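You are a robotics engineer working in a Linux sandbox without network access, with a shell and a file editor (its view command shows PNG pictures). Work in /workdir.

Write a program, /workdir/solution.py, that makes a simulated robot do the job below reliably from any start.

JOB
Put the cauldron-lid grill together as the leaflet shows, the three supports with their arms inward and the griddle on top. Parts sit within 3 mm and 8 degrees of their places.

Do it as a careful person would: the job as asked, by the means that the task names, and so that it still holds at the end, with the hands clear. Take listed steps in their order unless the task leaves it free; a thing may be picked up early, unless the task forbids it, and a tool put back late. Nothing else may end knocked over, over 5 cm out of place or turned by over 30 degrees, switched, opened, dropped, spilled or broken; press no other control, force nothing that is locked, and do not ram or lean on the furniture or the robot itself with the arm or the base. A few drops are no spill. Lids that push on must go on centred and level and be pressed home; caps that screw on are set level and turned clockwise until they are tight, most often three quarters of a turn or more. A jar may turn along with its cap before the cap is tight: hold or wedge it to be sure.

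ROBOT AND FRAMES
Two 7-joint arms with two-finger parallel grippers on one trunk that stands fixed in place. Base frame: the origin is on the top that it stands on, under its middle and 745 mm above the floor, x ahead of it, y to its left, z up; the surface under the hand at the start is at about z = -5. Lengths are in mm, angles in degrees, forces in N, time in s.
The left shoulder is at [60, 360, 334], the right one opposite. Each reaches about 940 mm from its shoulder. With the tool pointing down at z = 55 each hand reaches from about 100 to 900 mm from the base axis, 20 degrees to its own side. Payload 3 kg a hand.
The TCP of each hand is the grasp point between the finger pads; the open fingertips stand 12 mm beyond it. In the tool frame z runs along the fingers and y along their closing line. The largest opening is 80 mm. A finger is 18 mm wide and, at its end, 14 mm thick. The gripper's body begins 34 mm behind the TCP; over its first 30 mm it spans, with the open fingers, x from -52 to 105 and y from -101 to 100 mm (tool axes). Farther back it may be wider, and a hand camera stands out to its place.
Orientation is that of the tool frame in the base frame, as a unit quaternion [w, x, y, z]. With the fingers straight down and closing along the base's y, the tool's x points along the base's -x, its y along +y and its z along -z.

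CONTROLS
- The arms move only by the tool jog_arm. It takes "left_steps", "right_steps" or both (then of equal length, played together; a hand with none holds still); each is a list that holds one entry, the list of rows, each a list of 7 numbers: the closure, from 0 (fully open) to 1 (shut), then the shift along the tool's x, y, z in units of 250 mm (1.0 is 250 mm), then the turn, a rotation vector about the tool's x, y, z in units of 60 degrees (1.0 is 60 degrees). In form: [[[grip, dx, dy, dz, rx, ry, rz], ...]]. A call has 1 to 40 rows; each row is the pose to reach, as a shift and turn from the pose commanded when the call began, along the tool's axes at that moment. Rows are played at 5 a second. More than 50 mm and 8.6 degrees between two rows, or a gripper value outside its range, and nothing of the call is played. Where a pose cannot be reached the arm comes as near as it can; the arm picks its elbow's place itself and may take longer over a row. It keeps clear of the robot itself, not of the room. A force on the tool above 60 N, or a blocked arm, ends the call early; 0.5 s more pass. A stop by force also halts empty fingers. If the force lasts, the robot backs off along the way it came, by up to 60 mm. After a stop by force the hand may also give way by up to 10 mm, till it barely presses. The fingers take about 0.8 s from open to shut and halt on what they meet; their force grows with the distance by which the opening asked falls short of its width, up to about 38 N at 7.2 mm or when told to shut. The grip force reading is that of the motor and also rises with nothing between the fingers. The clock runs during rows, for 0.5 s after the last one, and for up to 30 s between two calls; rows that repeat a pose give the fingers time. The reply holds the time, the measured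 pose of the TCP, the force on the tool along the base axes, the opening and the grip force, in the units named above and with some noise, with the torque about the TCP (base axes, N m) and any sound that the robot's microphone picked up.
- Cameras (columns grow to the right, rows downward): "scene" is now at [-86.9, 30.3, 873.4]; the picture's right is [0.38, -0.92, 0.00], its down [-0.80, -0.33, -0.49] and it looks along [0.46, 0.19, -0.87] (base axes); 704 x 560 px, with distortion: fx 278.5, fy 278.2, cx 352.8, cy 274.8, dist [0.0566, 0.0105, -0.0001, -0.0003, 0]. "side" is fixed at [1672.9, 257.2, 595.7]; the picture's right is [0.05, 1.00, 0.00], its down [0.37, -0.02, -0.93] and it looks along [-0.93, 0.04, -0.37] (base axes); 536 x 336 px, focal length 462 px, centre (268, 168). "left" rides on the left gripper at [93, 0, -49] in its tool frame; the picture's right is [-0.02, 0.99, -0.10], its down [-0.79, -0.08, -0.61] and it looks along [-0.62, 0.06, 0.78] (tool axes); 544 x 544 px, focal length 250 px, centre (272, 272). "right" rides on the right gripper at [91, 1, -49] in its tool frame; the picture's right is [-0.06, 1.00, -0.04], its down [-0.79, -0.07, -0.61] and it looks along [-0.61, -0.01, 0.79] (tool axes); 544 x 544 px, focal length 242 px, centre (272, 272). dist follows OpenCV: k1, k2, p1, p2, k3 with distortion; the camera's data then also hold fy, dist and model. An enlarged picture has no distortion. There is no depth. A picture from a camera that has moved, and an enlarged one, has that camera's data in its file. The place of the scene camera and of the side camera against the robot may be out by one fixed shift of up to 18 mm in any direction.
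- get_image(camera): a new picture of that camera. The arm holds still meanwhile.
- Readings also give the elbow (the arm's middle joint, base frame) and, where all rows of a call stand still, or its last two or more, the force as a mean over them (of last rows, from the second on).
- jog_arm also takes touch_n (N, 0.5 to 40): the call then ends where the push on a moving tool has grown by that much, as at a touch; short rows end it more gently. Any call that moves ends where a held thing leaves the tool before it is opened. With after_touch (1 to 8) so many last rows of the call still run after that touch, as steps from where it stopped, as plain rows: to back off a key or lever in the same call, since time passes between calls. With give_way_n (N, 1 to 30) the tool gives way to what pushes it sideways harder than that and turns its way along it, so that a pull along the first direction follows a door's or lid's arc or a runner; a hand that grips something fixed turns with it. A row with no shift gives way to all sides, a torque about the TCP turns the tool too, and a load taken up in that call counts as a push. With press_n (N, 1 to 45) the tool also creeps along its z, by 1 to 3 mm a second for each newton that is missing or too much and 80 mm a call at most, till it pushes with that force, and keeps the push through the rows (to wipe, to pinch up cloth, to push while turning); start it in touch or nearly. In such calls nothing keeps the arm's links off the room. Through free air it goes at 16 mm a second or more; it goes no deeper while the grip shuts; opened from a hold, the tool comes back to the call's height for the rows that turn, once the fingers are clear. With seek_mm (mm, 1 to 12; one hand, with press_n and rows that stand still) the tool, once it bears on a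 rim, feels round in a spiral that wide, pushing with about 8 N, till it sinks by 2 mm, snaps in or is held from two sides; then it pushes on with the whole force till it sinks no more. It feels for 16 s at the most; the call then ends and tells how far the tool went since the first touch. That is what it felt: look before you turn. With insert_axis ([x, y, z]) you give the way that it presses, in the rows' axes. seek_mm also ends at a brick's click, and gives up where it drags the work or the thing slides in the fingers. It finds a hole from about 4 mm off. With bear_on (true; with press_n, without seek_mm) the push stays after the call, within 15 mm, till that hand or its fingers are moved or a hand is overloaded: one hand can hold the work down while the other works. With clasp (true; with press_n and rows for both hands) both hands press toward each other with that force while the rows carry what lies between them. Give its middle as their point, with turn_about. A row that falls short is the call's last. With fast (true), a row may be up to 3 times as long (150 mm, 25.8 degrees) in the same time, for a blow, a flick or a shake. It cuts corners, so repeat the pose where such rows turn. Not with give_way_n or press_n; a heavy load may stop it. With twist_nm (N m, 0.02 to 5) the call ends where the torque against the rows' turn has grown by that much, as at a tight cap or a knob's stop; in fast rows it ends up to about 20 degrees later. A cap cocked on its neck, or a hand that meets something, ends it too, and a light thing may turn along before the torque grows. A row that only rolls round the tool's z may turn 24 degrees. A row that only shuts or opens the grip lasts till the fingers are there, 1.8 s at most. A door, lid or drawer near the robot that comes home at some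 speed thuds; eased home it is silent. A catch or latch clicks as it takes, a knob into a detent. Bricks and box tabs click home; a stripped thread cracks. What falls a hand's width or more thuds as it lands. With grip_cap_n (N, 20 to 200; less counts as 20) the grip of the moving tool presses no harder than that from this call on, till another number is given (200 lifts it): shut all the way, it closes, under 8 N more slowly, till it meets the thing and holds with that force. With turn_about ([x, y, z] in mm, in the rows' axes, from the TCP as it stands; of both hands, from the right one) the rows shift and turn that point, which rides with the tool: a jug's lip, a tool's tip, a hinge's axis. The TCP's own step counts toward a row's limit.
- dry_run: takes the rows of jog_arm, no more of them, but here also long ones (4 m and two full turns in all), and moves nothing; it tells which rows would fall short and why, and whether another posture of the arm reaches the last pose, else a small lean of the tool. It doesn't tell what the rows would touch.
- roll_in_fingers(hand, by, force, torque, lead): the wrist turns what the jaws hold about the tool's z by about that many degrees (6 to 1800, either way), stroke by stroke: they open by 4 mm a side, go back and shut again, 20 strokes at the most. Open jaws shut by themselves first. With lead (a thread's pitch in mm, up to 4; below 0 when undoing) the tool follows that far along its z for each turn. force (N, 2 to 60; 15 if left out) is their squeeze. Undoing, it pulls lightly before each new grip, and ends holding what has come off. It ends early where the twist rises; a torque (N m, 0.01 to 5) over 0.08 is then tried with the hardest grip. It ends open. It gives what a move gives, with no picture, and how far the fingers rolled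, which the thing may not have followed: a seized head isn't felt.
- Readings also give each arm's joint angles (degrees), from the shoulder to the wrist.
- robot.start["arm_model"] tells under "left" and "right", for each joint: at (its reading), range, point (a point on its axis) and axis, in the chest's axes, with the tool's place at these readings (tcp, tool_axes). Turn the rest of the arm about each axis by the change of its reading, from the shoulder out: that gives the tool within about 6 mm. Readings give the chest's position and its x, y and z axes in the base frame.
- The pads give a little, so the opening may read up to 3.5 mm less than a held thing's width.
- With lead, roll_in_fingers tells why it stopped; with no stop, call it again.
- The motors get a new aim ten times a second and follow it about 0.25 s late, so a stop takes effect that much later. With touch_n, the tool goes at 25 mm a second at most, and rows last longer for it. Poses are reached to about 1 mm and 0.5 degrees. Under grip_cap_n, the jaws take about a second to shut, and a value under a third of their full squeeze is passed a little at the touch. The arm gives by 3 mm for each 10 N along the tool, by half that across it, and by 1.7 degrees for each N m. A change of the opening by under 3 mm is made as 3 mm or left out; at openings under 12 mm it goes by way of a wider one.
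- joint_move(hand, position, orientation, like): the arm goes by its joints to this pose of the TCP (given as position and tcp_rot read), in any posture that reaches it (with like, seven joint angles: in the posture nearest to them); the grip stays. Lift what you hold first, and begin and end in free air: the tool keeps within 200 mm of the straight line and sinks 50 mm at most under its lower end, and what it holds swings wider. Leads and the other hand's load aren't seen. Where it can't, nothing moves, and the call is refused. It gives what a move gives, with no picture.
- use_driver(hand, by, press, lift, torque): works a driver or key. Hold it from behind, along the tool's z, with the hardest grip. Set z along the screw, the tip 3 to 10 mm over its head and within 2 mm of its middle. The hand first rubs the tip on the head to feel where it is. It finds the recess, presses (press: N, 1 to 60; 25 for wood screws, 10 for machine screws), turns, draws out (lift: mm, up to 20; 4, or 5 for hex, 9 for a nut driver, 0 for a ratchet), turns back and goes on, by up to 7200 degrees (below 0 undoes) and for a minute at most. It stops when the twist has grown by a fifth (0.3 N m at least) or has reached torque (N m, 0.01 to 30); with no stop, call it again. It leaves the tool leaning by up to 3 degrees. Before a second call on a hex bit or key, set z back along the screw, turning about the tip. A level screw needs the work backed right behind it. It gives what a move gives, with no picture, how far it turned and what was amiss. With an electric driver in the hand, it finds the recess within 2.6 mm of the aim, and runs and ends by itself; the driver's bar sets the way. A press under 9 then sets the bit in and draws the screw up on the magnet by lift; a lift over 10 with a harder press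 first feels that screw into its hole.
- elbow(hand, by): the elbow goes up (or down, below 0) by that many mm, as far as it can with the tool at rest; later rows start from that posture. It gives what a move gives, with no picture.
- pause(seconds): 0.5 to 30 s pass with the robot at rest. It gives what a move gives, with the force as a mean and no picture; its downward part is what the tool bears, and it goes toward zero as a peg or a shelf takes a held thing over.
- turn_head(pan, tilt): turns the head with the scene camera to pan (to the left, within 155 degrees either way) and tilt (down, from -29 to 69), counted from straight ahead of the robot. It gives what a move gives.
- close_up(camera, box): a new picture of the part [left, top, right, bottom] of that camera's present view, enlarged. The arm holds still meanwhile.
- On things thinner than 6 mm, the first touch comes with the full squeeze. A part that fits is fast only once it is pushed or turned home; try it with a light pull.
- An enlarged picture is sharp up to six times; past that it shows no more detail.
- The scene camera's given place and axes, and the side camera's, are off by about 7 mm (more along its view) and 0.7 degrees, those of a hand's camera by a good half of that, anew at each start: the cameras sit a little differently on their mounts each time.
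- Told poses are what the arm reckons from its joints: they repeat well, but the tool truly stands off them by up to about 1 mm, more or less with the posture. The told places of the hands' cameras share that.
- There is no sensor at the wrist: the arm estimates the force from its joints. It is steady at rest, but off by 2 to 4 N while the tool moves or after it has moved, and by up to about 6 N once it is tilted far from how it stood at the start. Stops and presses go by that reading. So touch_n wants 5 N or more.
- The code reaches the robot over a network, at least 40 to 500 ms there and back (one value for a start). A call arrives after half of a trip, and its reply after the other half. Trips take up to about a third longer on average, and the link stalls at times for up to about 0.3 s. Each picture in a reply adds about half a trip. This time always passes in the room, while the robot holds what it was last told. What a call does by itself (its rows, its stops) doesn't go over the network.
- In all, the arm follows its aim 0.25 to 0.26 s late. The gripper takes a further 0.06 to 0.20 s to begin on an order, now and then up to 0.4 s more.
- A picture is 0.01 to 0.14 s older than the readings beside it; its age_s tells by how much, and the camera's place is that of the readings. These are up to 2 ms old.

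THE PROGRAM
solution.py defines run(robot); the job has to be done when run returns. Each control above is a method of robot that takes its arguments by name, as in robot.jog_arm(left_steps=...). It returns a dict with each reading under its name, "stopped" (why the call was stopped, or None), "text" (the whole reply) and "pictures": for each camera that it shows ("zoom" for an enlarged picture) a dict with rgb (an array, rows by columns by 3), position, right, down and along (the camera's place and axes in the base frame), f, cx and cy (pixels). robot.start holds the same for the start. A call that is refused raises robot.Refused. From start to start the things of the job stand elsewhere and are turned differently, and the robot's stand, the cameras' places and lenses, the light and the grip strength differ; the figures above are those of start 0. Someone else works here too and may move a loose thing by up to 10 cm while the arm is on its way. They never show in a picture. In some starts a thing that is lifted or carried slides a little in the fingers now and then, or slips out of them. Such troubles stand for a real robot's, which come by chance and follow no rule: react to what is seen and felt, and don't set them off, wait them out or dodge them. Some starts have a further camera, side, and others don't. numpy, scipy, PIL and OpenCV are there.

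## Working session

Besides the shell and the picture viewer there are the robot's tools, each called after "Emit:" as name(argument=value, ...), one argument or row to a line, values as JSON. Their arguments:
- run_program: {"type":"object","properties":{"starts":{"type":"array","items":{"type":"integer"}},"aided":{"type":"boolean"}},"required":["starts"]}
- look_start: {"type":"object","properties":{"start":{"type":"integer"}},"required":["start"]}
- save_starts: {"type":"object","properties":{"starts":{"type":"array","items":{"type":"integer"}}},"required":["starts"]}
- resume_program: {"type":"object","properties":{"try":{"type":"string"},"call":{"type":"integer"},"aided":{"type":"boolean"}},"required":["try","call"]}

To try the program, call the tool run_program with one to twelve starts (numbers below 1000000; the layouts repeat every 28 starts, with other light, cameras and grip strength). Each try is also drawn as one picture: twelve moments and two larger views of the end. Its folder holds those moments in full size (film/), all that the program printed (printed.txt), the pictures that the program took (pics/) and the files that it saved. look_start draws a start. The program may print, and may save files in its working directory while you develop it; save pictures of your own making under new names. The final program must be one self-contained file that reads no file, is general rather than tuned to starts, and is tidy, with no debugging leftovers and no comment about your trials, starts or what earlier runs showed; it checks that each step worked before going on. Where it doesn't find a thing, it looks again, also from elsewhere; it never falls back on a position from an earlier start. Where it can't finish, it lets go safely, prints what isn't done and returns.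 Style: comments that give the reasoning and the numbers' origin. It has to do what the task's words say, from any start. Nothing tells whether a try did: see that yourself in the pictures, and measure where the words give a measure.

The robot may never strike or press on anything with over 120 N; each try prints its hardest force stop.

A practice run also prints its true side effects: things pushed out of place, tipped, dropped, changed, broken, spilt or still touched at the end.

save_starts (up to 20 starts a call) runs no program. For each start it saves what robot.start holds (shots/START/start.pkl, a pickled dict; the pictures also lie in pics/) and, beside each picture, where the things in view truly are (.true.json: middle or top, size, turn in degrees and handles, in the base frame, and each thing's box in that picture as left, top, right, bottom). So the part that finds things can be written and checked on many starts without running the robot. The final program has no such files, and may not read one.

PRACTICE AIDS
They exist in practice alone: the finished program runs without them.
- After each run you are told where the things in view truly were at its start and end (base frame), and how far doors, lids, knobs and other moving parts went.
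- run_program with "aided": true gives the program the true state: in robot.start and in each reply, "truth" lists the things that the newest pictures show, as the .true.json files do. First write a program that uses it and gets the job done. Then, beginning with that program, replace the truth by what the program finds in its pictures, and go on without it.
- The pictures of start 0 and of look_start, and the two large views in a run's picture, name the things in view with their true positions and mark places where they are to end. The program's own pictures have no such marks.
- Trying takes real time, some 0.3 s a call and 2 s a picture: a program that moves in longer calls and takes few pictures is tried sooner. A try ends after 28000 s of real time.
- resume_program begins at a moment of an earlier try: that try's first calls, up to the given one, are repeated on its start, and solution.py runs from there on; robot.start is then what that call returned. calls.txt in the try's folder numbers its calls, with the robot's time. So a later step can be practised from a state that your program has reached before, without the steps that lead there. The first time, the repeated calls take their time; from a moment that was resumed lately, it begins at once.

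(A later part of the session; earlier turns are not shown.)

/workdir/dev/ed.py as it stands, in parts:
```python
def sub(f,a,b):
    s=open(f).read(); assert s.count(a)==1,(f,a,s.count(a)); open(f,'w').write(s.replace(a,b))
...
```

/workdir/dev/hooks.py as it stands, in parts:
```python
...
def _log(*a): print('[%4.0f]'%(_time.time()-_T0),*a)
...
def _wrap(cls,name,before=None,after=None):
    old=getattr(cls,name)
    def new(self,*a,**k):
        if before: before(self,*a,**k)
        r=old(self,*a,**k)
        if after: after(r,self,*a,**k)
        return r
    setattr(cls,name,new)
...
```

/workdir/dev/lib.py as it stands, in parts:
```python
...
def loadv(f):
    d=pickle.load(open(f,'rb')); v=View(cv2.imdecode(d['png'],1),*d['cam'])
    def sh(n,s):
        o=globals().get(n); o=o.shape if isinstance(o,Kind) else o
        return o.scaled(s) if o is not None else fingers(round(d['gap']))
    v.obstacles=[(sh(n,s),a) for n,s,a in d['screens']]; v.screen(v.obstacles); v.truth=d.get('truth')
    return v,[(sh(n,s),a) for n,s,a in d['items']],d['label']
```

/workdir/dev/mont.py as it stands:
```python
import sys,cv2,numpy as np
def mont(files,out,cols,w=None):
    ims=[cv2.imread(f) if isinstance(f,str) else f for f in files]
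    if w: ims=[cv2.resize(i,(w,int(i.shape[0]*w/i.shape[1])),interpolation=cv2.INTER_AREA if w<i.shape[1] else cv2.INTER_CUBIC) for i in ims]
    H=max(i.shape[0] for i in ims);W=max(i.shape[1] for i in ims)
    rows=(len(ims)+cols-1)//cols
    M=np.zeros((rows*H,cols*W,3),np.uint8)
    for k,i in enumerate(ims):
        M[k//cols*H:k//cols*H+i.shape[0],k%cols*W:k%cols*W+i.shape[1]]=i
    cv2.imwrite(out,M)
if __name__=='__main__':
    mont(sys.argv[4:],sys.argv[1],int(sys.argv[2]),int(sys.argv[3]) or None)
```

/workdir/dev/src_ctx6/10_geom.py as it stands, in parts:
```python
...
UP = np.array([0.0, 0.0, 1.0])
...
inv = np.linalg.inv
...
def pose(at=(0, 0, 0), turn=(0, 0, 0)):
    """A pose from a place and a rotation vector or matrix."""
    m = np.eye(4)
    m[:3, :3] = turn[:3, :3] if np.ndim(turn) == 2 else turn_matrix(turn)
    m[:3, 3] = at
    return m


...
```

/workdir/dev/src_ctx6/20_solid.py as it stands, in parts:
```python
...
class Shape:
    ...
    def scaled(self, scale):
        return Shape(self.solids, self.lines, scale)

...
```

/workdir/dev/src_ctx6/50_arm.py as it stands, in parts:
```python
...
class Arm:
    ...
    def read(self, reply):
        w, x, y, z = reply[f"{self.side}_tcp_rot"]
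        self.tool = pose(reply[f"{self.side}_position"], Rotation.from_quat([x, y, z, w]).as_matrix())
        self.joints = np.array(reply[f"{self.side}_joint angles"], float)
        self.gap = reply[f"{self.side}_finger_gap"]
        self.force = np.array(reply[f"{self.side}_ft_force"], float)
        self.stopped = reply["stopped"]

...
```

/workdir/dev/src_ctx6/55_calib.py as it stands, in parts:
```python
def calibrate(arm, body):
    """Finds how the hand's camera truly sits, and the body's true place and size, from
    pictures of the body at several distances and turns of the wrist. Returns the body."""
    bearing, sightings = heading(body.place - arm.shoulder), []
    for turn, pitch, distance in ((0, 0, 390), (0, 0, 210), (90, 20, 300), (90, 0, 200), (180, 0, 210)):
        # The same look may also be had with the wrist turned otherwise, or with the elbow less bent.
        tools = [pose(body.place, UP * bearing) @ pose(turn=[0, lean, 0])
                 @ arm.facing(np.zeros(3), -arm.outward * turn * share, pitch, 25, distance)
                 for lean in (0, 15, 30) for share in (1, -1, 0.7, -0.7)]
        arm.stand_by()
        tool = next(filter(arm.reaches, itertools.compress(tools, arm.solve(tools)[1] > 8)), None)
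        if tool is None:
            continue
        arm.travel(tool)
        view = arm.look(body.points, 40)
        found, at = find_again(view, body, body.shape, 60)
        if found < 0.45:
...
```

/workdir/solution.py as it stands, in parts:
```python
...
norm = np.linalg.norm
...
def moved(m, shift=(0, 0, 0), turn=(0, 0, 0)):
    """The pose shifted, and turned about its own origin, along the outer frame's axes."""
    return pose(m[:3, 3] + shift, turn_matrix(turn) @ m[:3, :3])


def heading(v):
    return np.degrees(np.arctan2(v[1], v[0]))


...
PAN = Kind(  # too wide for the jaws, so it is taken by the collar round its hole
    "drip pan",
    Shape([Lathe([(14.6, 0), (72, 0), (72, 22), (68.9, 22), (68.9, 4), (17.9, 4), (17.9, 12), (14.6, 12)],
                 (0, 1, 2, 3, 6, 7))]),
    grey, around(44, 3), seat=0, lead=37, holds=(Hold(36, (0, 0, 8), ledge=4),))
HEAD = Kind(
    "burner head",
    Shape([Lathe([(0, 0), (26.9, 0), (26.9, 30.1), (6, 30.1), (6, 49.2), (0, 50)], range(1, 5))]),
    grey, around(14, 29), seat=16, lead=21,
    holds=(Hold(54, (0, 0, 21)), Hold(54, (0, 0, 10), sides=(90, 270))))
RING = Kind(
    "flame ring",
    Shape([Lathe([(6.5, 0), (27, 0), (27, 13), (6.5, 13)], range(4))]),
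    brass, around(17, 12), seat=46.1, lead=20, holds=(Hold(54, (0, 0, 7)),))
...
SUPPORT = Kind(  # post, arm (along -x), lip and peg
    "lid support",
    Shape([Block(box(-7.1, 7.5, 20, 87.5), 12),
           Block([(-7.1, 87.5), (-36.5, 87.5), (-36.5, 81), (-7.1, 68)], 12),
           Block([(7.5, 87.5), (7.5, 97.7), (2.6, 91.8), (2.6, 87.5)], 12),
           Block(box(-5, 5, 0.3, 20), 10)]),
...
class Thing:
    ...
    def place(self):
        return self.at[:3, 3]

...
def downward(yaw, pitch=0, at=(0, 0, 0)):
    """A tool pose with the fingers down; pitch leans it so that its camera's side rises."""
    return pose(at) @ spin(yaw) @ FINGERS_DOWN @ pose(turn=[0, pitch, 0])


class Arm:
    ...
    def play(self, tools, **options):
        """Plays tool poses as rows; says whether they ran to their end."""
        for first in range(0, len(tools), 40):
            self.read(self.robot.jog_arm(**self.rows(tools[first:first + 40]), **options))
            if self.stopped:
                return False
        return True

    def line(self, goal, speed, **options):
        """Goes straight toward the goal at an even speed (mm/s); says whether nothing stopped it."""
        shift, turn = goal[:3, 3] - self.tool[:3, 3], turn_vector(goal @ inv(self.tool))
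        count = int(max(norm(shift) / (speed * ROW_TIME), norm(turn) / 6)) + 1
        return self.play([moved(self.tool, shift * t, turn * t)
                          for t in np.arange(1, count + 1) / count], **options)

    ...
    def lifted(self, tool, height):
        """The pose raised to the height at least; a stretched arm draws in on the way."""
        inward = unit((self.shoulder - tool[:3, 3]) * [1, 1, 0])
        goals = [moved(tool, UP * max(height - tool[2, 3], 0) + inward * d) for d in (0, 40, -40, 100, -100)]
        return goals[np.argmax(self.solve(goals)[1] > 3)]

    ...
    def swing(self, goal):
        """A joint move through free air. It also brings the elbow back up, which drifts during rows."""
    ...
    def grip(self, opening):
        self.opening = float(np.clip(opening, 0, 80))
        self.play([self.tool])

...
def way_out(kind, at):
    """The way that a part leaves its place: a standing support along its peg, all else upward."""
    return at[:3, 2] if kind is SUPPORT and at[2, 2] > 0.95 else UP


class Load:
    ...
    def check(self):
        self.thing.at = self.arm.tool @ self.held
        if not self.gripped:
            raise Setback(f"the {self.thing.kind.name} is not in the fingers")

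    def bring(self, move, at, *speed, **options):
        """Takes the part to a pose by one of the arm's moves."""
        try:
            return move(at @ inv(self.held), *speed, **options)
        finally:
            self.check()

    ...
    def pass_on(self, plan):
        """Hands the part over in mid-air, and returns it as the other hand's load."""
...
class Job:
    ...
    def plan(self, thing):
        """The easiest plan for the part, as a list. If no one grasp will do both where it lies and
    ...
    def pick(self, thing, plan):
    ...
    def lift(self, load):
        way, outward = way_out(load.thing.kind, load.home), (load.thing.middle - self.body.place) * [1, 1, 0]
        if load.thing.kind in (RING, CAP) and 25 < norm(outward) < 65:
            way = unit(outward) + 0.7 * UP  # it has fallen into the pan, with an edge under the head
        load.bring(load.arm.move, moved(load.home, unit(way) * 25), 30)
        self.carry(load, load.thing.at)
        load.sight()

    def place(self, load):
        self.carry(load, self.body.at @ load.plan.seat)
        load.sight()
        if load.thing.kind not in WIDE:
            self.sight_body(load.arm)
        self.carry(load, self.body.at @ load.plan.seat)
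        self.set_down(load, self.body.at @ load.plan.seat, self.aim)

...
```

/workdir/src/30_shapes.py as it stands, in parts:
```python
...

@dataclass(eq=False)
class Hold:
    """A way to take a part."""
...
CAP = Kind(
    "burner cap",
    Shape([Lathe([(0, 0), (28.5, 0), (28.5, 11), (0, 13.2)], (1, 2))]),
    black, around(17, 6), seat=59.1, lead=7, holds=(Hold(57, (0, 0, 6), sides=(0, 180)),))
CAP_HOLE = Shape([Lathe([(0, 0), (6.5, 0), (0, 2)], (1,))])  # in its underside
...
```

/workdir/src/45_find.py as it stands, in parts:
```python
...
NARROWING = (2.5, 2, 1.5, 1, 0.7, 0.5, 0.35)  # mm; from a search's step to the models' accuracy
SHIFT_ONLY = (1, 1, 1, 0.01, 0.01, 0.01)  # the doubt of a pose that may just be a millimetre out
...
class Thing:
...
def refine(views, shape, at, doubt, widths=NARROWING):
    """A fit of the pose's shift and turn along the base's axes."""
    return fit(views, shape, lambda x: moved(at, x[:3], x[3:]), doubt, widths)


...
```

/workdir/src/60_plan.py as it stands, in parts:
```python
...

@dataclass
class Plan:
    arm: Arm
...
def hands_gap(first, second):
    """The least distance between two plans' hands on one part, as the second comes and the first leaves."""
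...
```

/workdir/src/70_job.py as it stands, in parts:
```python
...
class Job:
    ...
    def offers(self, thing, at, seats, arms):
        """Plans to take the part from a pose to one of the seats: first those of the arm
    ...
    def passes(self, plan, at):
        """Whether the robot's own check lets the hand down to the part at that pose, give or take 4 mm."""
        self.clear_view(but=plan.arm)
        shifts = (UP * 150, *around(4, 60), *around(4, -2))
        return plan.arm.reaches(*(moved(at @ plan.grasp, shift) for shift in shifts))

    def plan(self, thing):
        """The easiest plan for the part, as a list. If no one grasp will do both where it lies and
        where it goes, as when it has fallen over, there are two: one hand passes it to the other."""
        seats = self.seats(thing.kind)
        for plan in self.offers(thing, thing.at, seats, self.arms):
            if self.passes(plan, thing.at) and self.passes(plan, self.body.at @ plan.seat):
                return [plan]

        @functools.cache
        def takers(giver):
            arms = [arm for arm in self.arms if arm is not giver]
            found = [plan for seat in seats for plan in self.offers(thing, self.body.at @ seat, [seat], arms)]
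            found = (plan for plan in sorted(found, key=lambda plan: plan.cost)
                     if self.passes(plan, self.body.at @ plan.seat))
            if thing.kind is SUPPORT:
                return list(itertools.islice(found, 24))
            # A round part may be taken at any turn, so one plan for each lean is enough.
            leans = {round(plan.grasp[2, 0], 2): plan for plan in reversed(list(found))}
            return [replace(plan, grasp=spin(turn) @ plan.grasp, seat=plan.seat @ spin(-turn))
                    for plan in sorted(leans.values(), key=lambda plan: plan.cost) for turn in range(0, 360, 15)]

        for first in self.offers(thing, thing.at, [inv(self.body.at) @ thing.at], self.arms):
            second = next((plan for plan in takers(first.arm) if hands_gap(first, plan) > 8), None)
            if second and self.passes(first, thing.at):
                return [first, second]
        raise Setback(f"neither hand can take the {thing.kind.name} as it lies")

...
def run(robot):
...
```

```bash
cd /workdir && cat dev/hooks.py dev/x_drop.py dev/t12.py dev/lib.py dev/build.sh dev/show.sh dev/ed.py dev/gm.py
```

```text
# ======== dev hooks
import time as _time, pickle as _pickle, traceback as _tb, sys as _sys
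np.set_printoptions(precision=2, suppress=True, linewidth=200)
_T0=_time.time(); _N=[0]; _TRUTH={}
def _log(*a): print('[%4.0f]'%(_time.time()-_T0),*a)
def _pp(m): return '%s %s'%(m[:3,3].round(2),turn_vector(m).round(2))
def _sol(sh): return next((n for n,k in globals().items() if isinstance(k,Kind) and k.shape.solids is sh.solids or isinstance(k,Shape) and k.solids is sh.solids),'BODY' if sh.lines is BODY.lines else 'HAND')
def _save(view,items,label):
    _N[0]+=1
    _pickle.dump(dict(png=cv2.imencode('.png',view.rgb)[1],cam=(view.camera,view.f,view.centre),label=label,items=[(_sol(s),s.scale,a) for s,a in items],screens=[(_sol(c.shape),c.shape.scale,inv(c.back)) for c,_,_ in view.screens],gap=getattr(view,'gap',0),truth=getattr(view,'truth',None)),open('v%03d.pkl'%_N[0],'wb'))
    return _N[0]
_refine=refine
def refine(views,shape,at,*a):
    found,r=_refine(views,shape,at,*a)
    name=_sys._getframe(1).f_code.co_name
    if name in ('pick','sight_body','aim','scene'):
        n=[_save(v,[(shape,r)],'%s %.2f'%(name,found)) for v in views if name!='scene']
        _log('  fit',name,n,'found %.2f'%found,(r-at)[:3,3],turn_vector(r@inv(at)),'like %.2f'%likeness(views[0],shape,r) if name=='pick' else '')
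    return found,r
_judge=judge
def _off(t,truth):
    P=t.shape.points; c=apply(t.at,(P.min(0)+P.max(0))/2)
    d=[c-x['centre'] for x in truth or [] if x['name'].endswith(t.kind.name)]
    return min(d,key=norm).round() if d else ''
def judge(views,part,poses):
    r=_judge(views,part,poses)
    if _sys._getframe(1).f_code.co_name=='polish': return r
    n=[_save(v,[(t.shown,t.at) for t in r[:1]],part.kind.name+' %.2f'%(r[0].found if r else 0)) for v in views if v.size[0]<1000]
    _log('  find',part.kind.name,n,[round(float(likeness(v,r[0].shown,r[0].at)),2) for v in views if r],*['%.2f %s tilt %.0f;'%(t.found,t.place.round(1),angle_between(t.at[:3,2],UP)) for t in r[:4 if part.kind is SUPPORT else 2]],'off',_off(r[0],getattr(views[-1],'truth',None)) if r else '')
    return r
_polish=polish
def polish(views,t):
    r=_polish(views,t)
    if r is not t: _log('  polished %.2f -> %.2f'%(t.found,r.found),r.place.round(1),'tilt %.0f'%angle_between(r.at[:3,2],UP),'off',_off(r,getattr(views[-1],'truth',None)))
    return r
def _wrap(cls,name,before=None,after=None):
    old=getattr(cls,name)
    def new(self,*a,**k):
        if before: before(self,*a,**k)
        r=old(self,*a,**k)
        if after: after(r,self,*a,**k)
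        return r
    setattr(cls,name,new)
_wrap(Arm,'read',after=lambda r,arm,reply:setattr(arm,'text',reply.get('text','')))
_wrap(Arm,'reaches',after=lambda r,arm,*a:r or _log('   dry run fails',arm.side,_pp(a[-1])))
def _sound(arm): return ' '.join(l for l in arm.text.split('\n') if 'sound' in l or 'heard' in l)
def _played(r,arm,tools,**o):
    e=arm.tool[:3,3]-tools[-1][:3,3]
    _log('    %s n%d ->%s err %s rot %.1f gap %.1f F %s'%(arm.side[0],len(tools),tools[-1][:3,3].round(1),e.round(1),norm(turn_vector(inv(tools[-1])@arm.tool)),arm.gap,arm.force.round(0)),'T' if o else '',(arm.stopped or '')[:120].replace('the force on the tool changed by as much as was asked','TOUCH').split('; the comm')[0],_sound(arm))
_wrap(Arm,'play',after=_played)
def _looked(r,arm,*a,**k): r.gap=arm.gap; r.truth=_TRUTH.get('last')
_wrap(Arm,'look',after=_looked)
_wrap(Arm,'travel',after=lambda r,arm,*a:_log('    travel',arm.side,arm.joints.round()))
_wrap(Job,'plan',after=lambda rs,j,t,*a,**k:[_log(' plan',t.kind.name,r.arm.side,'cost %.1f width %.1f pitch %.0f yaw %.0f'%(r.cost,r.width,np.degrees(np.arcsin(r.grasp[2,0])),heading(-(t.at@r.grasp)[:,0])),'seat',_pp(r.seat)) for r in rs])
_wrap(Job,'step',before=lambda j:_log('STEP',j.to_do()[0].name))
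def _seated(r,j,t):
    m=min((inv(j.body.at@s)@t.at for s in j.seats(t.kind)),key=lambda m:norm(m[:3,3]))
    if norm(m[:3,3])<30: _log(' seated',r,m[:3,3].round(1),'tilt %.1f yaw %.0f'%(angle_between(m[:3,2],UP),heading(m[:,0])))
_wrap(Job,'seated',after=_seated)
_fh=fit_held; _FH=[]
def fit_held(view,shape,tool,held):
    r=_fh(view,shape,tool,held); _FH.append((r[0],view,shape,r[1])); return r
def _held(load,_old=Load.sight):
    _FH.clear(); held=load.held
    try: return _old(load)
    finally:
        f,v,s,a=max(_FH,key=lambda e:e[0])
        _log('  held',load.thing.kind.name,_save(v,[(s,a)],'held %.2f'%f),'first %.2f best %.2f'%(_FH[0][0],f),_pp(inv(load.arm.tool)@a@inv(held)))
Load.sight=_held
_wrap(Load,'lower',after=lambda r,l,t:_log('  lowered',r,(l.thing.at-t)[:3,3].round(1)))
_overview=overview
_OV=[None]
def overview(robot):
    _OV[0]=None; _OV[0]=_overview(robot); return _OV[0]
def _surveyed(r,j,*a,**k):
    _log('survey',_save(_OV[0],[(t.shape,t.at) for t in [j.body,j.leaflet,*j.loose] if t],'survey'),[(t.kind.name[-4:],round(float(t.found),2)) for t in j.loose],'leaflet',bool(j.leaflet)); _OV[0]=None
_wrap(Job,'survey',after=_surveyed)
_calibrate=calibrate
def calibrate(arm,body):
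    b=_calibrate(arm,body); _log('calibrated',arm.side,_pp(arm.mount_error),'body',_pp(b.at),'%.4f'%b.scale); return b
_si=Setback.__init__
def _sinit(self,*a):
    _si(self,*a); _log('SETBACK',*a)
Setback.__init__=_sinit
class _Robot:
    def __init__(s,r): s.r=r
    def __getattr__(s,n): return getattr(s.r,n)
    def close_up(s,**k):
        x=s.r.close_up(**k); _TRUTH['last']=x.get('truth'); return x
_run=run
def run(robot):
    try: _run(_Robot(robot))
    except Exception: _tb.print_exc(file=_sys.stdout)
    _log('END cpu %.0f'%_time.process_time())
    print('\n'*3000)
_rng=[None]; _DROPPED=[]
def _place(j,load,_old=Job.place):
    if _rng[0] is None: _rng[0]=np.random.default_rng(int(abs(j.body.place[0])*100))
    r=_rng[0]
    if load.thing.kind is SUPPORT and load.thing.place[2]<30 and load.thing.upright and len(_DROPPED)<3:
        _DROPPED.append(1)
        load.bring(load.arm.move, moved(load.home, way_out(SUPPORT, load.home) * 25), 30)
        load.bring(load.arm.move, moved(load.thing.at,[*r.uniform(-6,6,2),r.uniform(10,80)]))
        load.arm.opening=load.plan.opening; load.arm.play([load.arm.tool]); _log('FORCED DROP'); load.check()
    return _old(j,load)
Job.place=_place
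# feasibility of handover plans: t12.py STARTS
__name__='x'
exec(open('/workdir/dev/t6.py').read())
rng=np.random.default_rng(1)
Job.passes=lambda *a:True
def go(j,t,l):
    t0=time.time()
    try:
        P=j.plan(t); o='/'.join('c%.0f a%.0f'%(p.cost,lean(p.grasp)) for p in P)
        if len(P)>1:
            H=meeting(*P); o+=' m%.0f l%.0f'%(min(p.arm.solve([H@p.grasp])[1][0] for p in P),max(lean(H@p.grasp) for p in P))
    except Setback: o='NO'
    print(l,o,'%.0fs;'%(time.time()-t0),end=' ',flush=True)
for s in [int(a) for a in sys.argv[1:]]:
    j=scene(s); print(s,end=': ')
    for kind in STEPS[:4]:
        for t in [t for t in j.loose if t.kind is kind]:
            if kind is CAP: t.at=t.at@pose(UP*13,[180,0,0]); go(j,t,'cap')
            if kind is HEAD: t.at=moved(askew(t)[-3],[*t.place[:2],j.table+6.7]); go(j,t,'head')
            j.loose.remove(t); t.at=j.body.at@j.seats(kind)[0]; j.placed.append(t)
    sup=sorted([t for t in j.loose if t.kind is SUPPORT],key=lambda t:-norm(t.place))
    for t in sup[:2]:
        j.loose.remove(t); S=j.seats(SUPPORT); t.at=j.body.at@S[rng.integers(len(S))]; j.placed.append(t)
    t=sup[2]; home=t.place.copy(); A=askew(t); h=heading(-t.at[:,0])
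    for side in (0,1,3,2):
      for d in (-40,40):
            a=A[int((h+d)%360//10)*12+side*3+1]; t.at=moved(a,[*(home[:2]+66*unit(a[:2,2])),j.table+6.7])
            go(j,t,'ch' if abs(t.at[2,1])>.5 else 'arch' if t.at[2,0]>0 else 'back')
    print(flush=True)
import sys,glob,pickle,time,re
sys.path.insert(0,'/workdir/dev')
for _f in sorted(glob.glob('/workdir/src/[1-9]*.py')):
    exec(compile(open(_f).read(),_f,'exec'))
from mont import mont
np.set_printoptions(precision=2,suppress=True,linewidth=160)
KINDS={k.name:k for k in STEPS}; KINDS['cauldron lid griddle']=GRIDDLE; KINDS['grill body']=GRILL
def mosaics(starts=None):
    fs=sorted(glob.glob('/workdir/runs/01[012]_start*/data.pkl'),key=lambda f:int(re.findall(r'start(\d+)',f)[0]))
    for f in fs:
        s=int(re.findall(r'start(\d+)',f)[0])
        if starts and s not in starts: continue
        d=pickle.load(open(f,'rb'))
        yield s,View(*d["view"]),d.get("truth0",d["truth"])
def draw(view,items,im=None,col=(0,255,0),up=1):
    if im is None: im=cv2.resize(view.rgb[:,:,::-1],None,fx=up,fy=up,interpolation=cv2.INTER_CUBIC)
    for shape,at in items:
        _,px,_=view.edges(shape,at,2.0)
        for p in px: cv2.circle(im,tuple(int(round(((v+.5)*up-.5))) for v in p),0 if up<2 else 1,col,-1)
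    return im
def corrected(v,truth):
    b=find_body(v); t=[t for t in truth if t['name']=='grill body'][0]
    k=t['size'][1]/208; table=t['foot_top_z'][0]
    c=apply(pose(t['centre'],[0,0,t['yaw']]),[0,4.2,0]); true=pose([c[0],c[1],table+50*k],[0,0,t['yaw']])
    f,seen=refine([v],BODY.scaled(k),b.at,[15,15,15,.7,.7,2],(4,3,2,1.5,1,.7))
    v.camera=true@inv(seen)@v.camera
    return true,k,table
def crop(view,pts,m=30,up=3):
    px=view.project(pts); lo=np.clip(px.min(0)-m,0,view.size).astype(int); hi=np.clip(px.max(0)+m,0,view.size).astype(int)
    w=View(view.rgb[lo[1]:hi[1],lo[0]:hi[0]],view.camera,view.f,view.centre-lo); w.screens=view.screens
    return w
def loadv(f):
    d=pickle.load(open(f,'rb')); v=View(cv2.imdecode(d['png'],1),*d['cam'])
    def sh(n,s):
        o=globals().get(n); o=o.shape if isinstance(o,Kind) else o
        return o.scaled(s) if o is not None else fingers(round(d['gap']))
    v.obstacles=[(sh(n,s),a) for n,s,a in d['screens']]; v.screen(v.obstacles); v.truth=d.get('truth')
    return v,[(sh(n,s),a) for n,s,a in d['items']],d['label']
#!/bin/bash
cd /workdir; cat src/*.py > solution.py
[ "$1" = dev ] && cat dev/hooks.py >> solution.py
python3 -c "exec(open('/workdir/solution.py').read())"
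#!/bin/bash
# show.sh RUN : short digest of all starts of a run
for d in /workdir/runs/$1_start*; do echo "== $(basename $d)"; grep -v '^$' $d/printed.txt | grep -E "${2:-SETBACK|lowered False|seated False|END|grill is|Not put|TOUCH|Error|left the tool|Trying}" | cut -c1-${3:-190}; done
def sub(f,a,b):
    s=open(f).read(); assert s.count(a)==1,(f,a,s.count(a)); open(f,'w').write(s.replace(a,b))
def between(f,a,b,new):
    s=open(f).read(); i=s.index(a); j=s.index(b,i+1) if b else len(s); open(f,'w').write(s[:i]+new+s[j:])
exec(open('/workdir/dev/lib.py').read())
# gm.py cols width run:n ... brightened montage with overlay
cols,w=int(sys.argv[1]),int(sys.argv[2]); ims=[]
for a in sys.argv[3:]:
    r,ns=a.split(':')
    for n in ns.split(','):
        v,it,l=loadv('/workdir/runs/%s/v%03d.pkl'%(r,int(n)))
        im=(255*(v.rgb[:,:,::-1]/255.)**0.55).astype(np.uint8).copy()
        for s,at in it:
            for p in v.edges(s,at,3.0)[1]: cv2.circle(im,(int(p[0]*8),int(p[1]*8)),7,(0,255,0),-1,cv2.LINE_AA,3)
        cv2.putText(im,'%s %s %s'%(r[4:],n,l),(5,22),0,.7,(255,255,0),2)
        ims.append(cv2.resize(im,(w,w),interpolation=cv2.INTER_AREA))
while len(ims)%cols: ims.append(ims[0]*0)
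cv2.imwrite('/tmp/m.png',np.vstack([np.hstack(ims[i:i+cols]) for i in range(0,len(ims),cols)]))
```

```bash
cd /workdir && python3 - <<'E'
import sys; sys.path.insert(0,'dev')
from ed import *
sub('src/70_job.py','''        for first in self.offers(thing, thing.at, [inv(self.body.at) @ thing.at], self.arms):
            second = next((plan for plan in takers(first.arm) if hands_gap(first, plan) > 8), None)
            if second and self.passes(first, thing.at):
                return [first, second]
''','''        givers = list(self.offers(thing, thing.at, [inv(self.body.at) @ thing.at], self.arms))
        pairs = [(first, second) for first in givers for second in takers(first.arm)]
        for first, second in sorted(pairs, key=lambda pair: pair[0].cost + pair[1].cost):
            if first in givers and hands_gap(first, second) > 8:
                if self.passes(first, thing.at):
                    return [first, second]
                givers.remove(first)
''')
sub('src/60_plan.py','''@dataclass
class Plan''','''@dataclass(eq=False)
class Plan''')
sub('src/55_calib.py','''pose(turn=[0, lean, 0])''','''pose(turn=[0, tip, 0])''')
sub('src/55_calib.py','''for lean in (0, 15, 30)''','''for tip in (0, 15, 30)''')
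E
cat dev/t6.py; (timeout 550 python3 dev/t12.py 0 15 > /tmp/a.txt 2>&1 &  timeout 550 python3 dev/t12.py 14 22 > /tmp/b.txt 2>&1; wait; cat /tmp/a.txt /tmp/b.txt)
```

```text
exec(open('/workdir/dev/lib.py').read())
class R: Refused=KeyError
def scene(s):
    r=R(); r.start=pickle.load(open('/workdir/shots/%d/start.pkl'%s,'rb')); r.start.setdefault('stopped',None)
    import json
    T={}
    for f in glob.glob('/workdir/shots/%d/**/*.true.json'%s,recursive=True):
        d=json.load(open(f)); d=d['things'] if isinstance(d,dict) else d
        for t in d: T[t['name'],tuple(t['centre'])]=t
    j=Job(r); T=list(T.values())
    t=[t for t in T if t['name']=='grill body'][0]
    k=t['size'][1]/208; table=t['foot_top_z'][0]
    c=apply(pose(t['centre'],[0,0,t['yaw']]),[0,4.2,0]); j.body=Thing(GRILL,pose([c[0],c[1],table+50*k],[0,0,t['yaw']]),k)
    for t in T:
        kind=KINDS.get(t['name'])
        if t['name']=='grill leaflet': j.leaflet=Thing(LEAFLET,pose([*t['centre'][:2],table],[0,0,t['yaw']+90])@pose([-t['size'][1]/2,0,0]),t['size'][0]/405)
        if not kind or kind is GRILL: continue
        if kind is SUPPORT: at=pose(t['centre'],[0,0,t['yaw']])@pose(turn=[0,-2.8,0])@pose([14.7*k,0,-50*k])
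        else: at=pose([*t['centre'][:2],table+10.2*k])
        j.loose.append(Thing(kind,at,k))
    return j
if __name__=='__main__':
  Arm.reaches=lambda *a:True
  Job.clear_view=lambda *a,**k:None
  for s in [int(a) for a in sys.argv[1:]]:
    j=scene(s); t0=time.time(); print(s,end=': ')
    for kind in STEPS:
        ts=[t for t in j.loose if t.kind is kind]
        if not ts: print('?',end=' '); continue
        t=min(ts,key=lambda t:j.prospect(t)[0]) if len(ts)>1 else ts[0]
        try:
            p=j.plan(t,j.arms); vs=[]
            for _ in range(2):
                v=R(); v.camera=p.arm.eye(viewpoint(p.arm,t,j.obstacles(t),vs)); vs.append(v)
            r=[v.camera[:3,3]-t.middle for v in vs]
        except Setback as e: print('FAIL',e,end=' '); continue
        print('%s %s c%.0f p%.0f%s v%.0f/%.0f/%.0f;'%(kind.name[-4:],p.arm.side[0],p.cost,np.degrees(np.arcsin(p.grasp[2,0])),' X' if kind is SUPPORT and p.width>20 else '',*norm(r,axis=1)//100,angle_between(*r)),end=' ')
        j.loose.remove(t); t.at=j.body.at@p.seat; j.placed.append(t)
    print('%.0fs'%(time.time()-t0))
0: head c51 a132/c5 a0 m45 l66 20s; cap c1 a180/c8 a0 m40 l90 3s; ch c53 a100/c44 a20 m48 l50 2s; ch c59 a70/c134 a20 m56 l45 3s; ch c54 a100/c44 a20 m28 l50 2s; ch c63 a70/c207 a0 m58 l35 4s; arch c55 a80/c44 a20 m25 l50 2s; arch NO 4s; back c53 a100/c44 a20 m53 l40 2s; back c123 a80/c213 a10 m51 l45 2s; 
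15: head c39 a125/c16 a10 m29 l72 24s; cap c1 a180/c8 a0 m40 l90 3s; ch NO 2s; ch c75 a62/c94 a0 m60 l31 5s; ch NO 2s; ch c74 a62/c89 a0 m61 l31 5s; arch NO 1s; arch c47 a42 0s; back NO 1s; back c126 a80/c24 a20 m25 l50 3s; 
14: head NO 5s; cap c1 a180/c8 a0 m40 l90 3s; ch c34 a90/c5 a0 m53 l45 3s; ch c75 a90/c3 a0 m53 l45 4s; ch c35 a90/c5 a0 m35 l45 4s; ch c74 a125/c5 a0 m26 l64 4s; arch c45 a80/c13 a10 m57 l35 3s; arch c43 a42 0s; back c34 a90/c5 a0 m53 l45 3s; back c42 a100/c5 a0 m27 l50 3s; 
22: head c43 a125/c15 a10 m45 l65 21s; cap c17 a170/c8 a0 m23 l85 10s; ch c68 a110/c5 a0 m25 l55 3s; ch c71 a90/c5 a0 m35 l45 2s; ch c75 a125/c4 a0 m39 l63 2s; ch c106 a110/c4 a0 m49 l55 2s; arch c67 a90/c5 a0 m53 l45 2s; arch c112 a90/c13 a10 m30 l50 3s; back c65 a118/c4 a0 m35 l59 2s; back c72 a110/c4 a0 m26 l55 2s; 
```

```bash
cd /workdir && grep -h "find burner cap" runs/028_start108/printed.txt runs/025_start108/printed.txt | cut -c1-170 | head -40; for d in runs/028_start11* runs/025_start10[0-7] runs/024_start*; do echo -n "$(basename $d) "; grep -h "find burner cap \[[0-9]" $d/printed.txt | sed 's/.*cap \(\[[0-9, ]*\]\).*/\1/' | tr '\n' ' '; echo; done
```

```text
[ 183]   find burner cap [] [1.1] 1.10 [795.5  88.8   5. ] tilt 2; 0.38 [125.2 283.4   5.2] tilt 2; off 
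[ 696]   find burner cap [42, 43] [1.16, 1.33] 1.24 [796.3  88.5   3.7] tilt 1; off [ 1. -0. -1.]
[ 757]   find burner cap [46, 47] [0.3, 0.14] 0.22 [566.9  92.3   3.1] tilt 1; 0.19 [555.1  69.3   6. ] tilt 1; off [-30.  89.   7.]
[ 758]   find burner cap [48, 49] [0.1, 0.53] 0.32 [580.   67.   71.6] tilt 29; 0.28 [566.   91.4  67.8] tilt 27; off [-20.  63.  75.]
[ 771]   find burner cap [50, 51] [0.15, 1.02] 0.58 [594.1  13.6   4.3] tilt 6; 0.31 [453.7  60.  110.8] tilt 2; off [-3. 11.  8.]
[ 785]   find burner cap [52, 53] [1.01, 1.04] 1.02 [597.1   2.9  -2.7] tilt 0; off [ 0. -0.  1.]
[ 972]   find burner cap [75, 76] [0.99, 1.04] 1.01 [596.4   1.4  -2.9] tilt 0; off [-0.  0.  1.]
[1166]   find burner cap [100, 101] [1.03, 1.16] 1.10 [594.2   1.8  -2.7] tilt 0; off [0. 1. 1.]
[1345]   find burner cap [123, 124] [1.01, 1.12] 1.07 [594.    1.4  -2.8] tilt 0; off [0. 0. 1.]
[1512]   find burner cap [146, 147] [0.97, 1.08] 1.03 [594.4   3.4  -2.6] tilt 0; off [0. 0. 1.]
[ 202]   find burner cap [] [1.1] 1.10 [795.7  88.7   4.5] tilt 2; 0.39 [125.3 283.2   4.6] tilt 2; off 
[ 592]   find burner cap [35, 36] [1.14, 1.13] 1.14 [796.2  88.6   4.1] tilt 1; off [ 0. -0. -1.]
[ 655]   find burner cap [43, 44] [0.43, 0.52] 0.47 [455.7  59.2 110.3] tilt 4; off [ 51. -10.  49.]
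[ 659]   find burner cap [45, 46] [0.38, 0.14] 0.26 [442.   79.7  82.8] tilt 28; 0.15 [450.8  86.1  54.3] tilt 30; off [41. 10. 21.]
[ 670]   find burner cap [47, 48] [0.5, 0.35] 0.43 [455.8  58.9 109.7] tilt 5; off [ 51. -10.  48.]
[ 673]   find burner cap [49, 50] [0.06, 0.6] 0.33 [406.2  76.5  73.4] tilt 18; 0.33 [472.7 103.1  65.6] tilt 27; off [ 4.  8. 12.]
[ 689]   find burner cap [51, 52] [1.11, 1.25] 1.18 [402.4  69.3  63.8] tilt 23; off [ 1. -0.  2.]
[ 717]   find burner cap [53, 54] [1.26, 1.13] 1.19 [402.3  69.1  63.8] tilt 23; off [ 1. -0.  2.]
[ 789]   find burner cap [61, 62] [0.14, 0.1] 0.12 [453.6  62.1 112. ] tilt 1; off [42. -9. 56.]
[ 791]   find burner cap [63, 64] [0.45, 0.31] 0.38 [418.7  73.1  60.6] tilt 27; 0.28 [480.2  63.   87.6] tilt 16; off [9. 2. 4.]
[ 803]   find burner cap [65, 66] [0.11, 0.14] 0.13 [453.8  61.  112.5] tilt 4; off [ 42. -10.  56.]
[ 809]   find burner cap [67, 68] [0.95, 0.58] 0.76 [411.6  69.9  57.7] tilt 13; 0.51 [504.9  50.7  63.1] tilt 20; off [-0.  0.  1.]
[ 823]   find burner cap [69, 70] [0.66, 0.61] 0.64 [411.9  70.3  57.3] tilt 6; off [-0. -0.  1.]
[ 860]   find burner cap [71, 72] [1.16, 0.81] 0.99 [413.1  71.   58.2] tilt 12; off [-0.  0.  2.]
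[ 903]   find burner cap [73, 74] [1.01, 1.16] 1.08 [413.4  71.   58. ] tilt 12; off [0. 0. 2.]
[ 946]   find burner cap [75, 76] [0.9, 0.83] 0.87 [413.3  70.6  58.2] tilt 12; off [ 0. -0.  2.]
[ 988]   find burner cap [77, 78] [1.01, 1.1] 1.06 [413.3  71.   58.2] tilt 12; off [0. 0. 2.]
028_start112 [33, 34] [36, 37] [44, 45] 
028_start113 [33, 34] [47, 48] 
028_start114 [43, 44] [46, 47] [54, 55] 
028_start115 [31, 32] [39, 40] 
028_start116 [33, 34] [41, 42] 
028_start117 [31, 32] [39, 40] 
028_start119 [35, 36] [43, 44] 
025_start100 [31, 32] [39, 40] 
025_start101 [40, 41] [48, 49] 
025_start102 [33, 34] [41, 42] 
025_start103 [31, 32] [39, 40] 
025_start104 [35, 36] [43, 44] 
025_start106 [33, 34] [41, 42] 
025_start107 [31, 32] [34, 35] [36, 37] [38, 39] [40, 41] [48, 49] 
024_start14 [31, 32] [39, 40] 
024_start15 [40, 41] [43, 44] [51, 52] 
024_start21 [33, 34] [41, 42] 
024_start22 
024_start25 [31, 32] [39, 40] 
024_start26 [31, 32] [39, 40] 
024_start6 [31, 32] [39, 40] 
024_start8 [33, 34] [41, 42] 
```

```bash
cd /workdir && cat > dev/t15.py <<'E'
exec(open('/workdir/dev/lib.py').read())
import os
def score(run,a,b):
    (v,it,l),(w,_,_)=loadv('/workdir/runs/%s/v%03d.pkl'%(run,a)),loadv('/workdir/runs/%s/v%03d.pkl'%(run,b))
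    if not it: return
    sh,at=it[0]; cap=Thing(CAP,at,sh.scale)
    if float(l.split()[-1])<0.6: return
    over, right = sorted([cap.at, cap.at @ pose(UP * 11 * cap.scale, [180, 0, 0])], key=lambda at: at[2, 2])
    f=refine([v,w], CAP_HOLE.scaled(cap.scale), over, SHIFT_ONLY, NARROWING[1:-1])[0]
    print('%s:%d %.2f;'%(run[9:],a,f),end=' ')
for d in sorted(glob.glob('/workdir/runs/02[0-8]_start*')):
    if not os.path.exists(d+'/printed.txt'): continue
    for a,b in re.findall(r'find burner cap \[(\d+), (\d+)\]',open(d+'/printed.txt').read()):
        try: score(os.path.basename(d),int(a),int(b))
        except FileNotFoundError: pass
E
python3 dev/t15.py
```

```text
1:34 0.07; 1:42 0.11; 10:31 0.06; 10:39 0.04; 11:31 0.03; 11:39 0.02; 17:35 0.03; 17:43 0.03; 22:31 0.02; 22:39 0.03; 3:33 0.06; 3:41 0.07; 4:31 0.11; 4:39 0.06; 9:38 0.06; 9:46 0.04; 12:31 0.10; 12:36 0.08; 12:38 0.09; 12:46 0.08; 13:31 0.05; 13:39 0.04; 15:31 0.12; 15:39 0.10; 16:35 0.02; 16:43 0.02; 18:31 0.02; 18:39 0.02; 7:34 0.03; 7:39 0.01; 7:41 0.03; 7:49 0.02; 8:38 0.06; 8:46 0.06; 14:31 0.11; 14:39 0.10; 19:31 0.05; 19:40 0.05; 19:52 0.20; 19:54 0.94; 19:56 0.87; 19:58 0.85; 19:60 0.73; 20:43 0.05; 20:51 0.06; 21:34 0.08; 21:42 0.11; 23:31 0.08; 23:39 0.08; 24:31 0.02; 24:39 0.01; 25:48 0.05; 25:56 0.03; 19:39 0.05; 25:31 0.04; 25:39 0.03; 27:31 0.05; 27:39 0.06; 36:33 0.05; 36:41 0.04; 47:41 0.05; 53:31 0.02; 53:34 0.04; 53:42 0.03; 14:31 0.13; 14:39 0.10; 15:40 0.09; 15:43 0.11; 15:51 0.16; 21:33 0.08; 21:41 0.08; 25:31 0.03; 25:39 0.04; 26:31 0.12; 26:39 0.06; 6:31 0.04; 6:39 0.06; 8:33 0.06; 8:41 0.08; 100:31 0.07; 100:39 0.05; 101:40 0.06; 101:48 0.05; 102:33 0.05; 102:41 0.05; 103:39 0.03; 104:35 0.08; 104:43 0.10; 106:33 0.05; 106:41 0.04; 107:31 0.02; 107:38 0.01; 107:40 0.03; 107:48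 0.02; 108:35 0.09; 108:51 0.90; 108:53 0.92; 108:67 0.66; 108:69 0.73; 108:71 0.99; 108:73 0.98; 108:75 0.98; 108:77 0.98; 108:42 0.05; 108:52 0.95; 108:75 0.96; 108:100 0.96; 108:123 0.96; 108:146 0.96; 112:33 0.03; 112:36 0.03; 112:44 0.04; 113:33 0.03; 113:47 0.03; 114:43 0.02; 114:46 0.02; 114:54 0.03; 115:31 0.06; 115:39 0.08; 116:33 0.07; 116:41 0.07; 117:31 0.09; 117:39 0.12; 119:35 0.08; 119:43 0.06; 
```

```bash
cd /workdir && dev/build.sh dev && tail -5 runs/028_start108/calls.txt && grep -n "SETBACK\|STEP" runs/028_start108/printed.txt | head -20 && head -3 runs/028_start108/calls.txt
```

```text
852 1505.4 s jog_arm
853 1507.8 s jog_arm
854 1509.4 s jog_arm
855 1512.4 s joint_move
856 1516.8 s joint_move
2:[   1] STEP drip pan
74:[ 401] SETBACK the left hand did not arrive (stopped in row 9 (left hand): the held thing left the tool; the commanded pose is now the measured one)
75:[ 401] SETBACK the drip pan is not in the fingers
79:[ 405] STEP drip pan
145:[ 534] STEP burner head
193:[ 603] STEP flame ring
241:[ 674] STEP burner cap
265:[ 723] SETBACK the left hand did not arrive (stopped in row 9 (left hand): the held thing left the tool; the commanded pose is now the measured one)
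266:[ 723] SETBACK the burner cap is not in the fingers
270:[ 726] STEP burner cap
378:[ 926] SETBACK the burner cap doesn't go down into its place
394:[ 952] STEP burner cap
485:[1109] SETBACK the burner cap doesn't go down into its place
509:[1146] STEP burner cap
600:[1300] SETBACK the burner cap doesn't go down into its place
616:[1326] STEP burner cap
707:[1473] SETBACK the burner cap doesn't go down into its place
723:[1494] STEP burner cap
814:[1644] SETBACK the burner cap doesn't go down into its place
1 1.1 s jog_arm
2 2.7 s jog_arm
3 5.0 s joint_move
```

```bash
cd /workdir && cat > dev/x_drop.py <<'E'
_rng=[None]; _DROPPED=[]; _FLIPPED=[]; _SPOT=[]
def _lift(j,load,_old=Job.lift):
    if _rng[0] is None: _rng[0]=np.random.default_rng(int(abs(j.body.place[0])*100))
    r=_rng[0]
    if load.thing.kind in (PAN,HEAD,RING,CAP): _SPOT.append(load.home[:3,3].copy())
    if load.thing.kind is SUPPORT and load.thing.place[2]<30 and load.thing.upright and len(_DROPPED)<2:
        _DROPPED.append(1)
        load.bring(load.arm.move, moved(load.home, way_out(SUPPORT, load.home) * 25), 30)
        load.bring(load.arm.move, moved(load.thing.at,[*r.uniform(-6,6,2),r.uniform(10,80)]))
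        load.arm.opening=load.plan.opening; load.arm.play([load.arm.tool]); _log('FORCED DROP'); load.check()
    return _old(j,load)
Job.lift=_lift
def _put_on(j,thing,_old=Job.put_on):
    if thing.kind is CAP and not _FLIPPED and thing.upright:
        _FLIPPED.append(1)
        first,=j.plan(thing); load=j.pick(thing,first); j.lift(load)
        other=[a for a in j.arms if a is not first.arm][0]
        c=[Plan(other,downward(t,180,(0,0,6*thing.scale))@pose([0,0,-7]),first.width,first.seat,0) for t in range(0,360,15)]
        second=max(c,key=lambda p:hands_gap(first,p))
        load=load.pass_on(second); _log('FORCED FLIP')
        spot=min(_SPOT,key=lambda s:abs(norm((s-other.shoulder)[:2])-500))
        tool=downward(heading(spot-other.shoulder),0,spot+UP*12)
        other.swing(other.lifted(tool,450)); other.line(moved(tool,UP*40),100); other.line(tool,25,touch_n=7); other.grip(80); load.check()
    return _old(j,thing)
Job.put_on=_put_on
E
cat >> dev/hooks.py <<'E'
_wrap(Arm,'swing',after=lambda r,arm,g:arm.opening==0 and _log('    swing',arm.side,arm.joints.round(),'err',(arm.tool-g)[:3,3].round(1),'gap',arm.gap,arm.stopped or ''))
_wrap(Load,'pass_on',before=lambda l,p:_log(' PASS ON',l.thing.kind.name),after=lambda r,l,p:_log(' PASSED'))
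E
dev/build.sh dev && cat dev/x_drop.py >> solution.py && python3 -c "exec(open('/workdir/solution.py').read())" && echo ok
```

```text
ok
```

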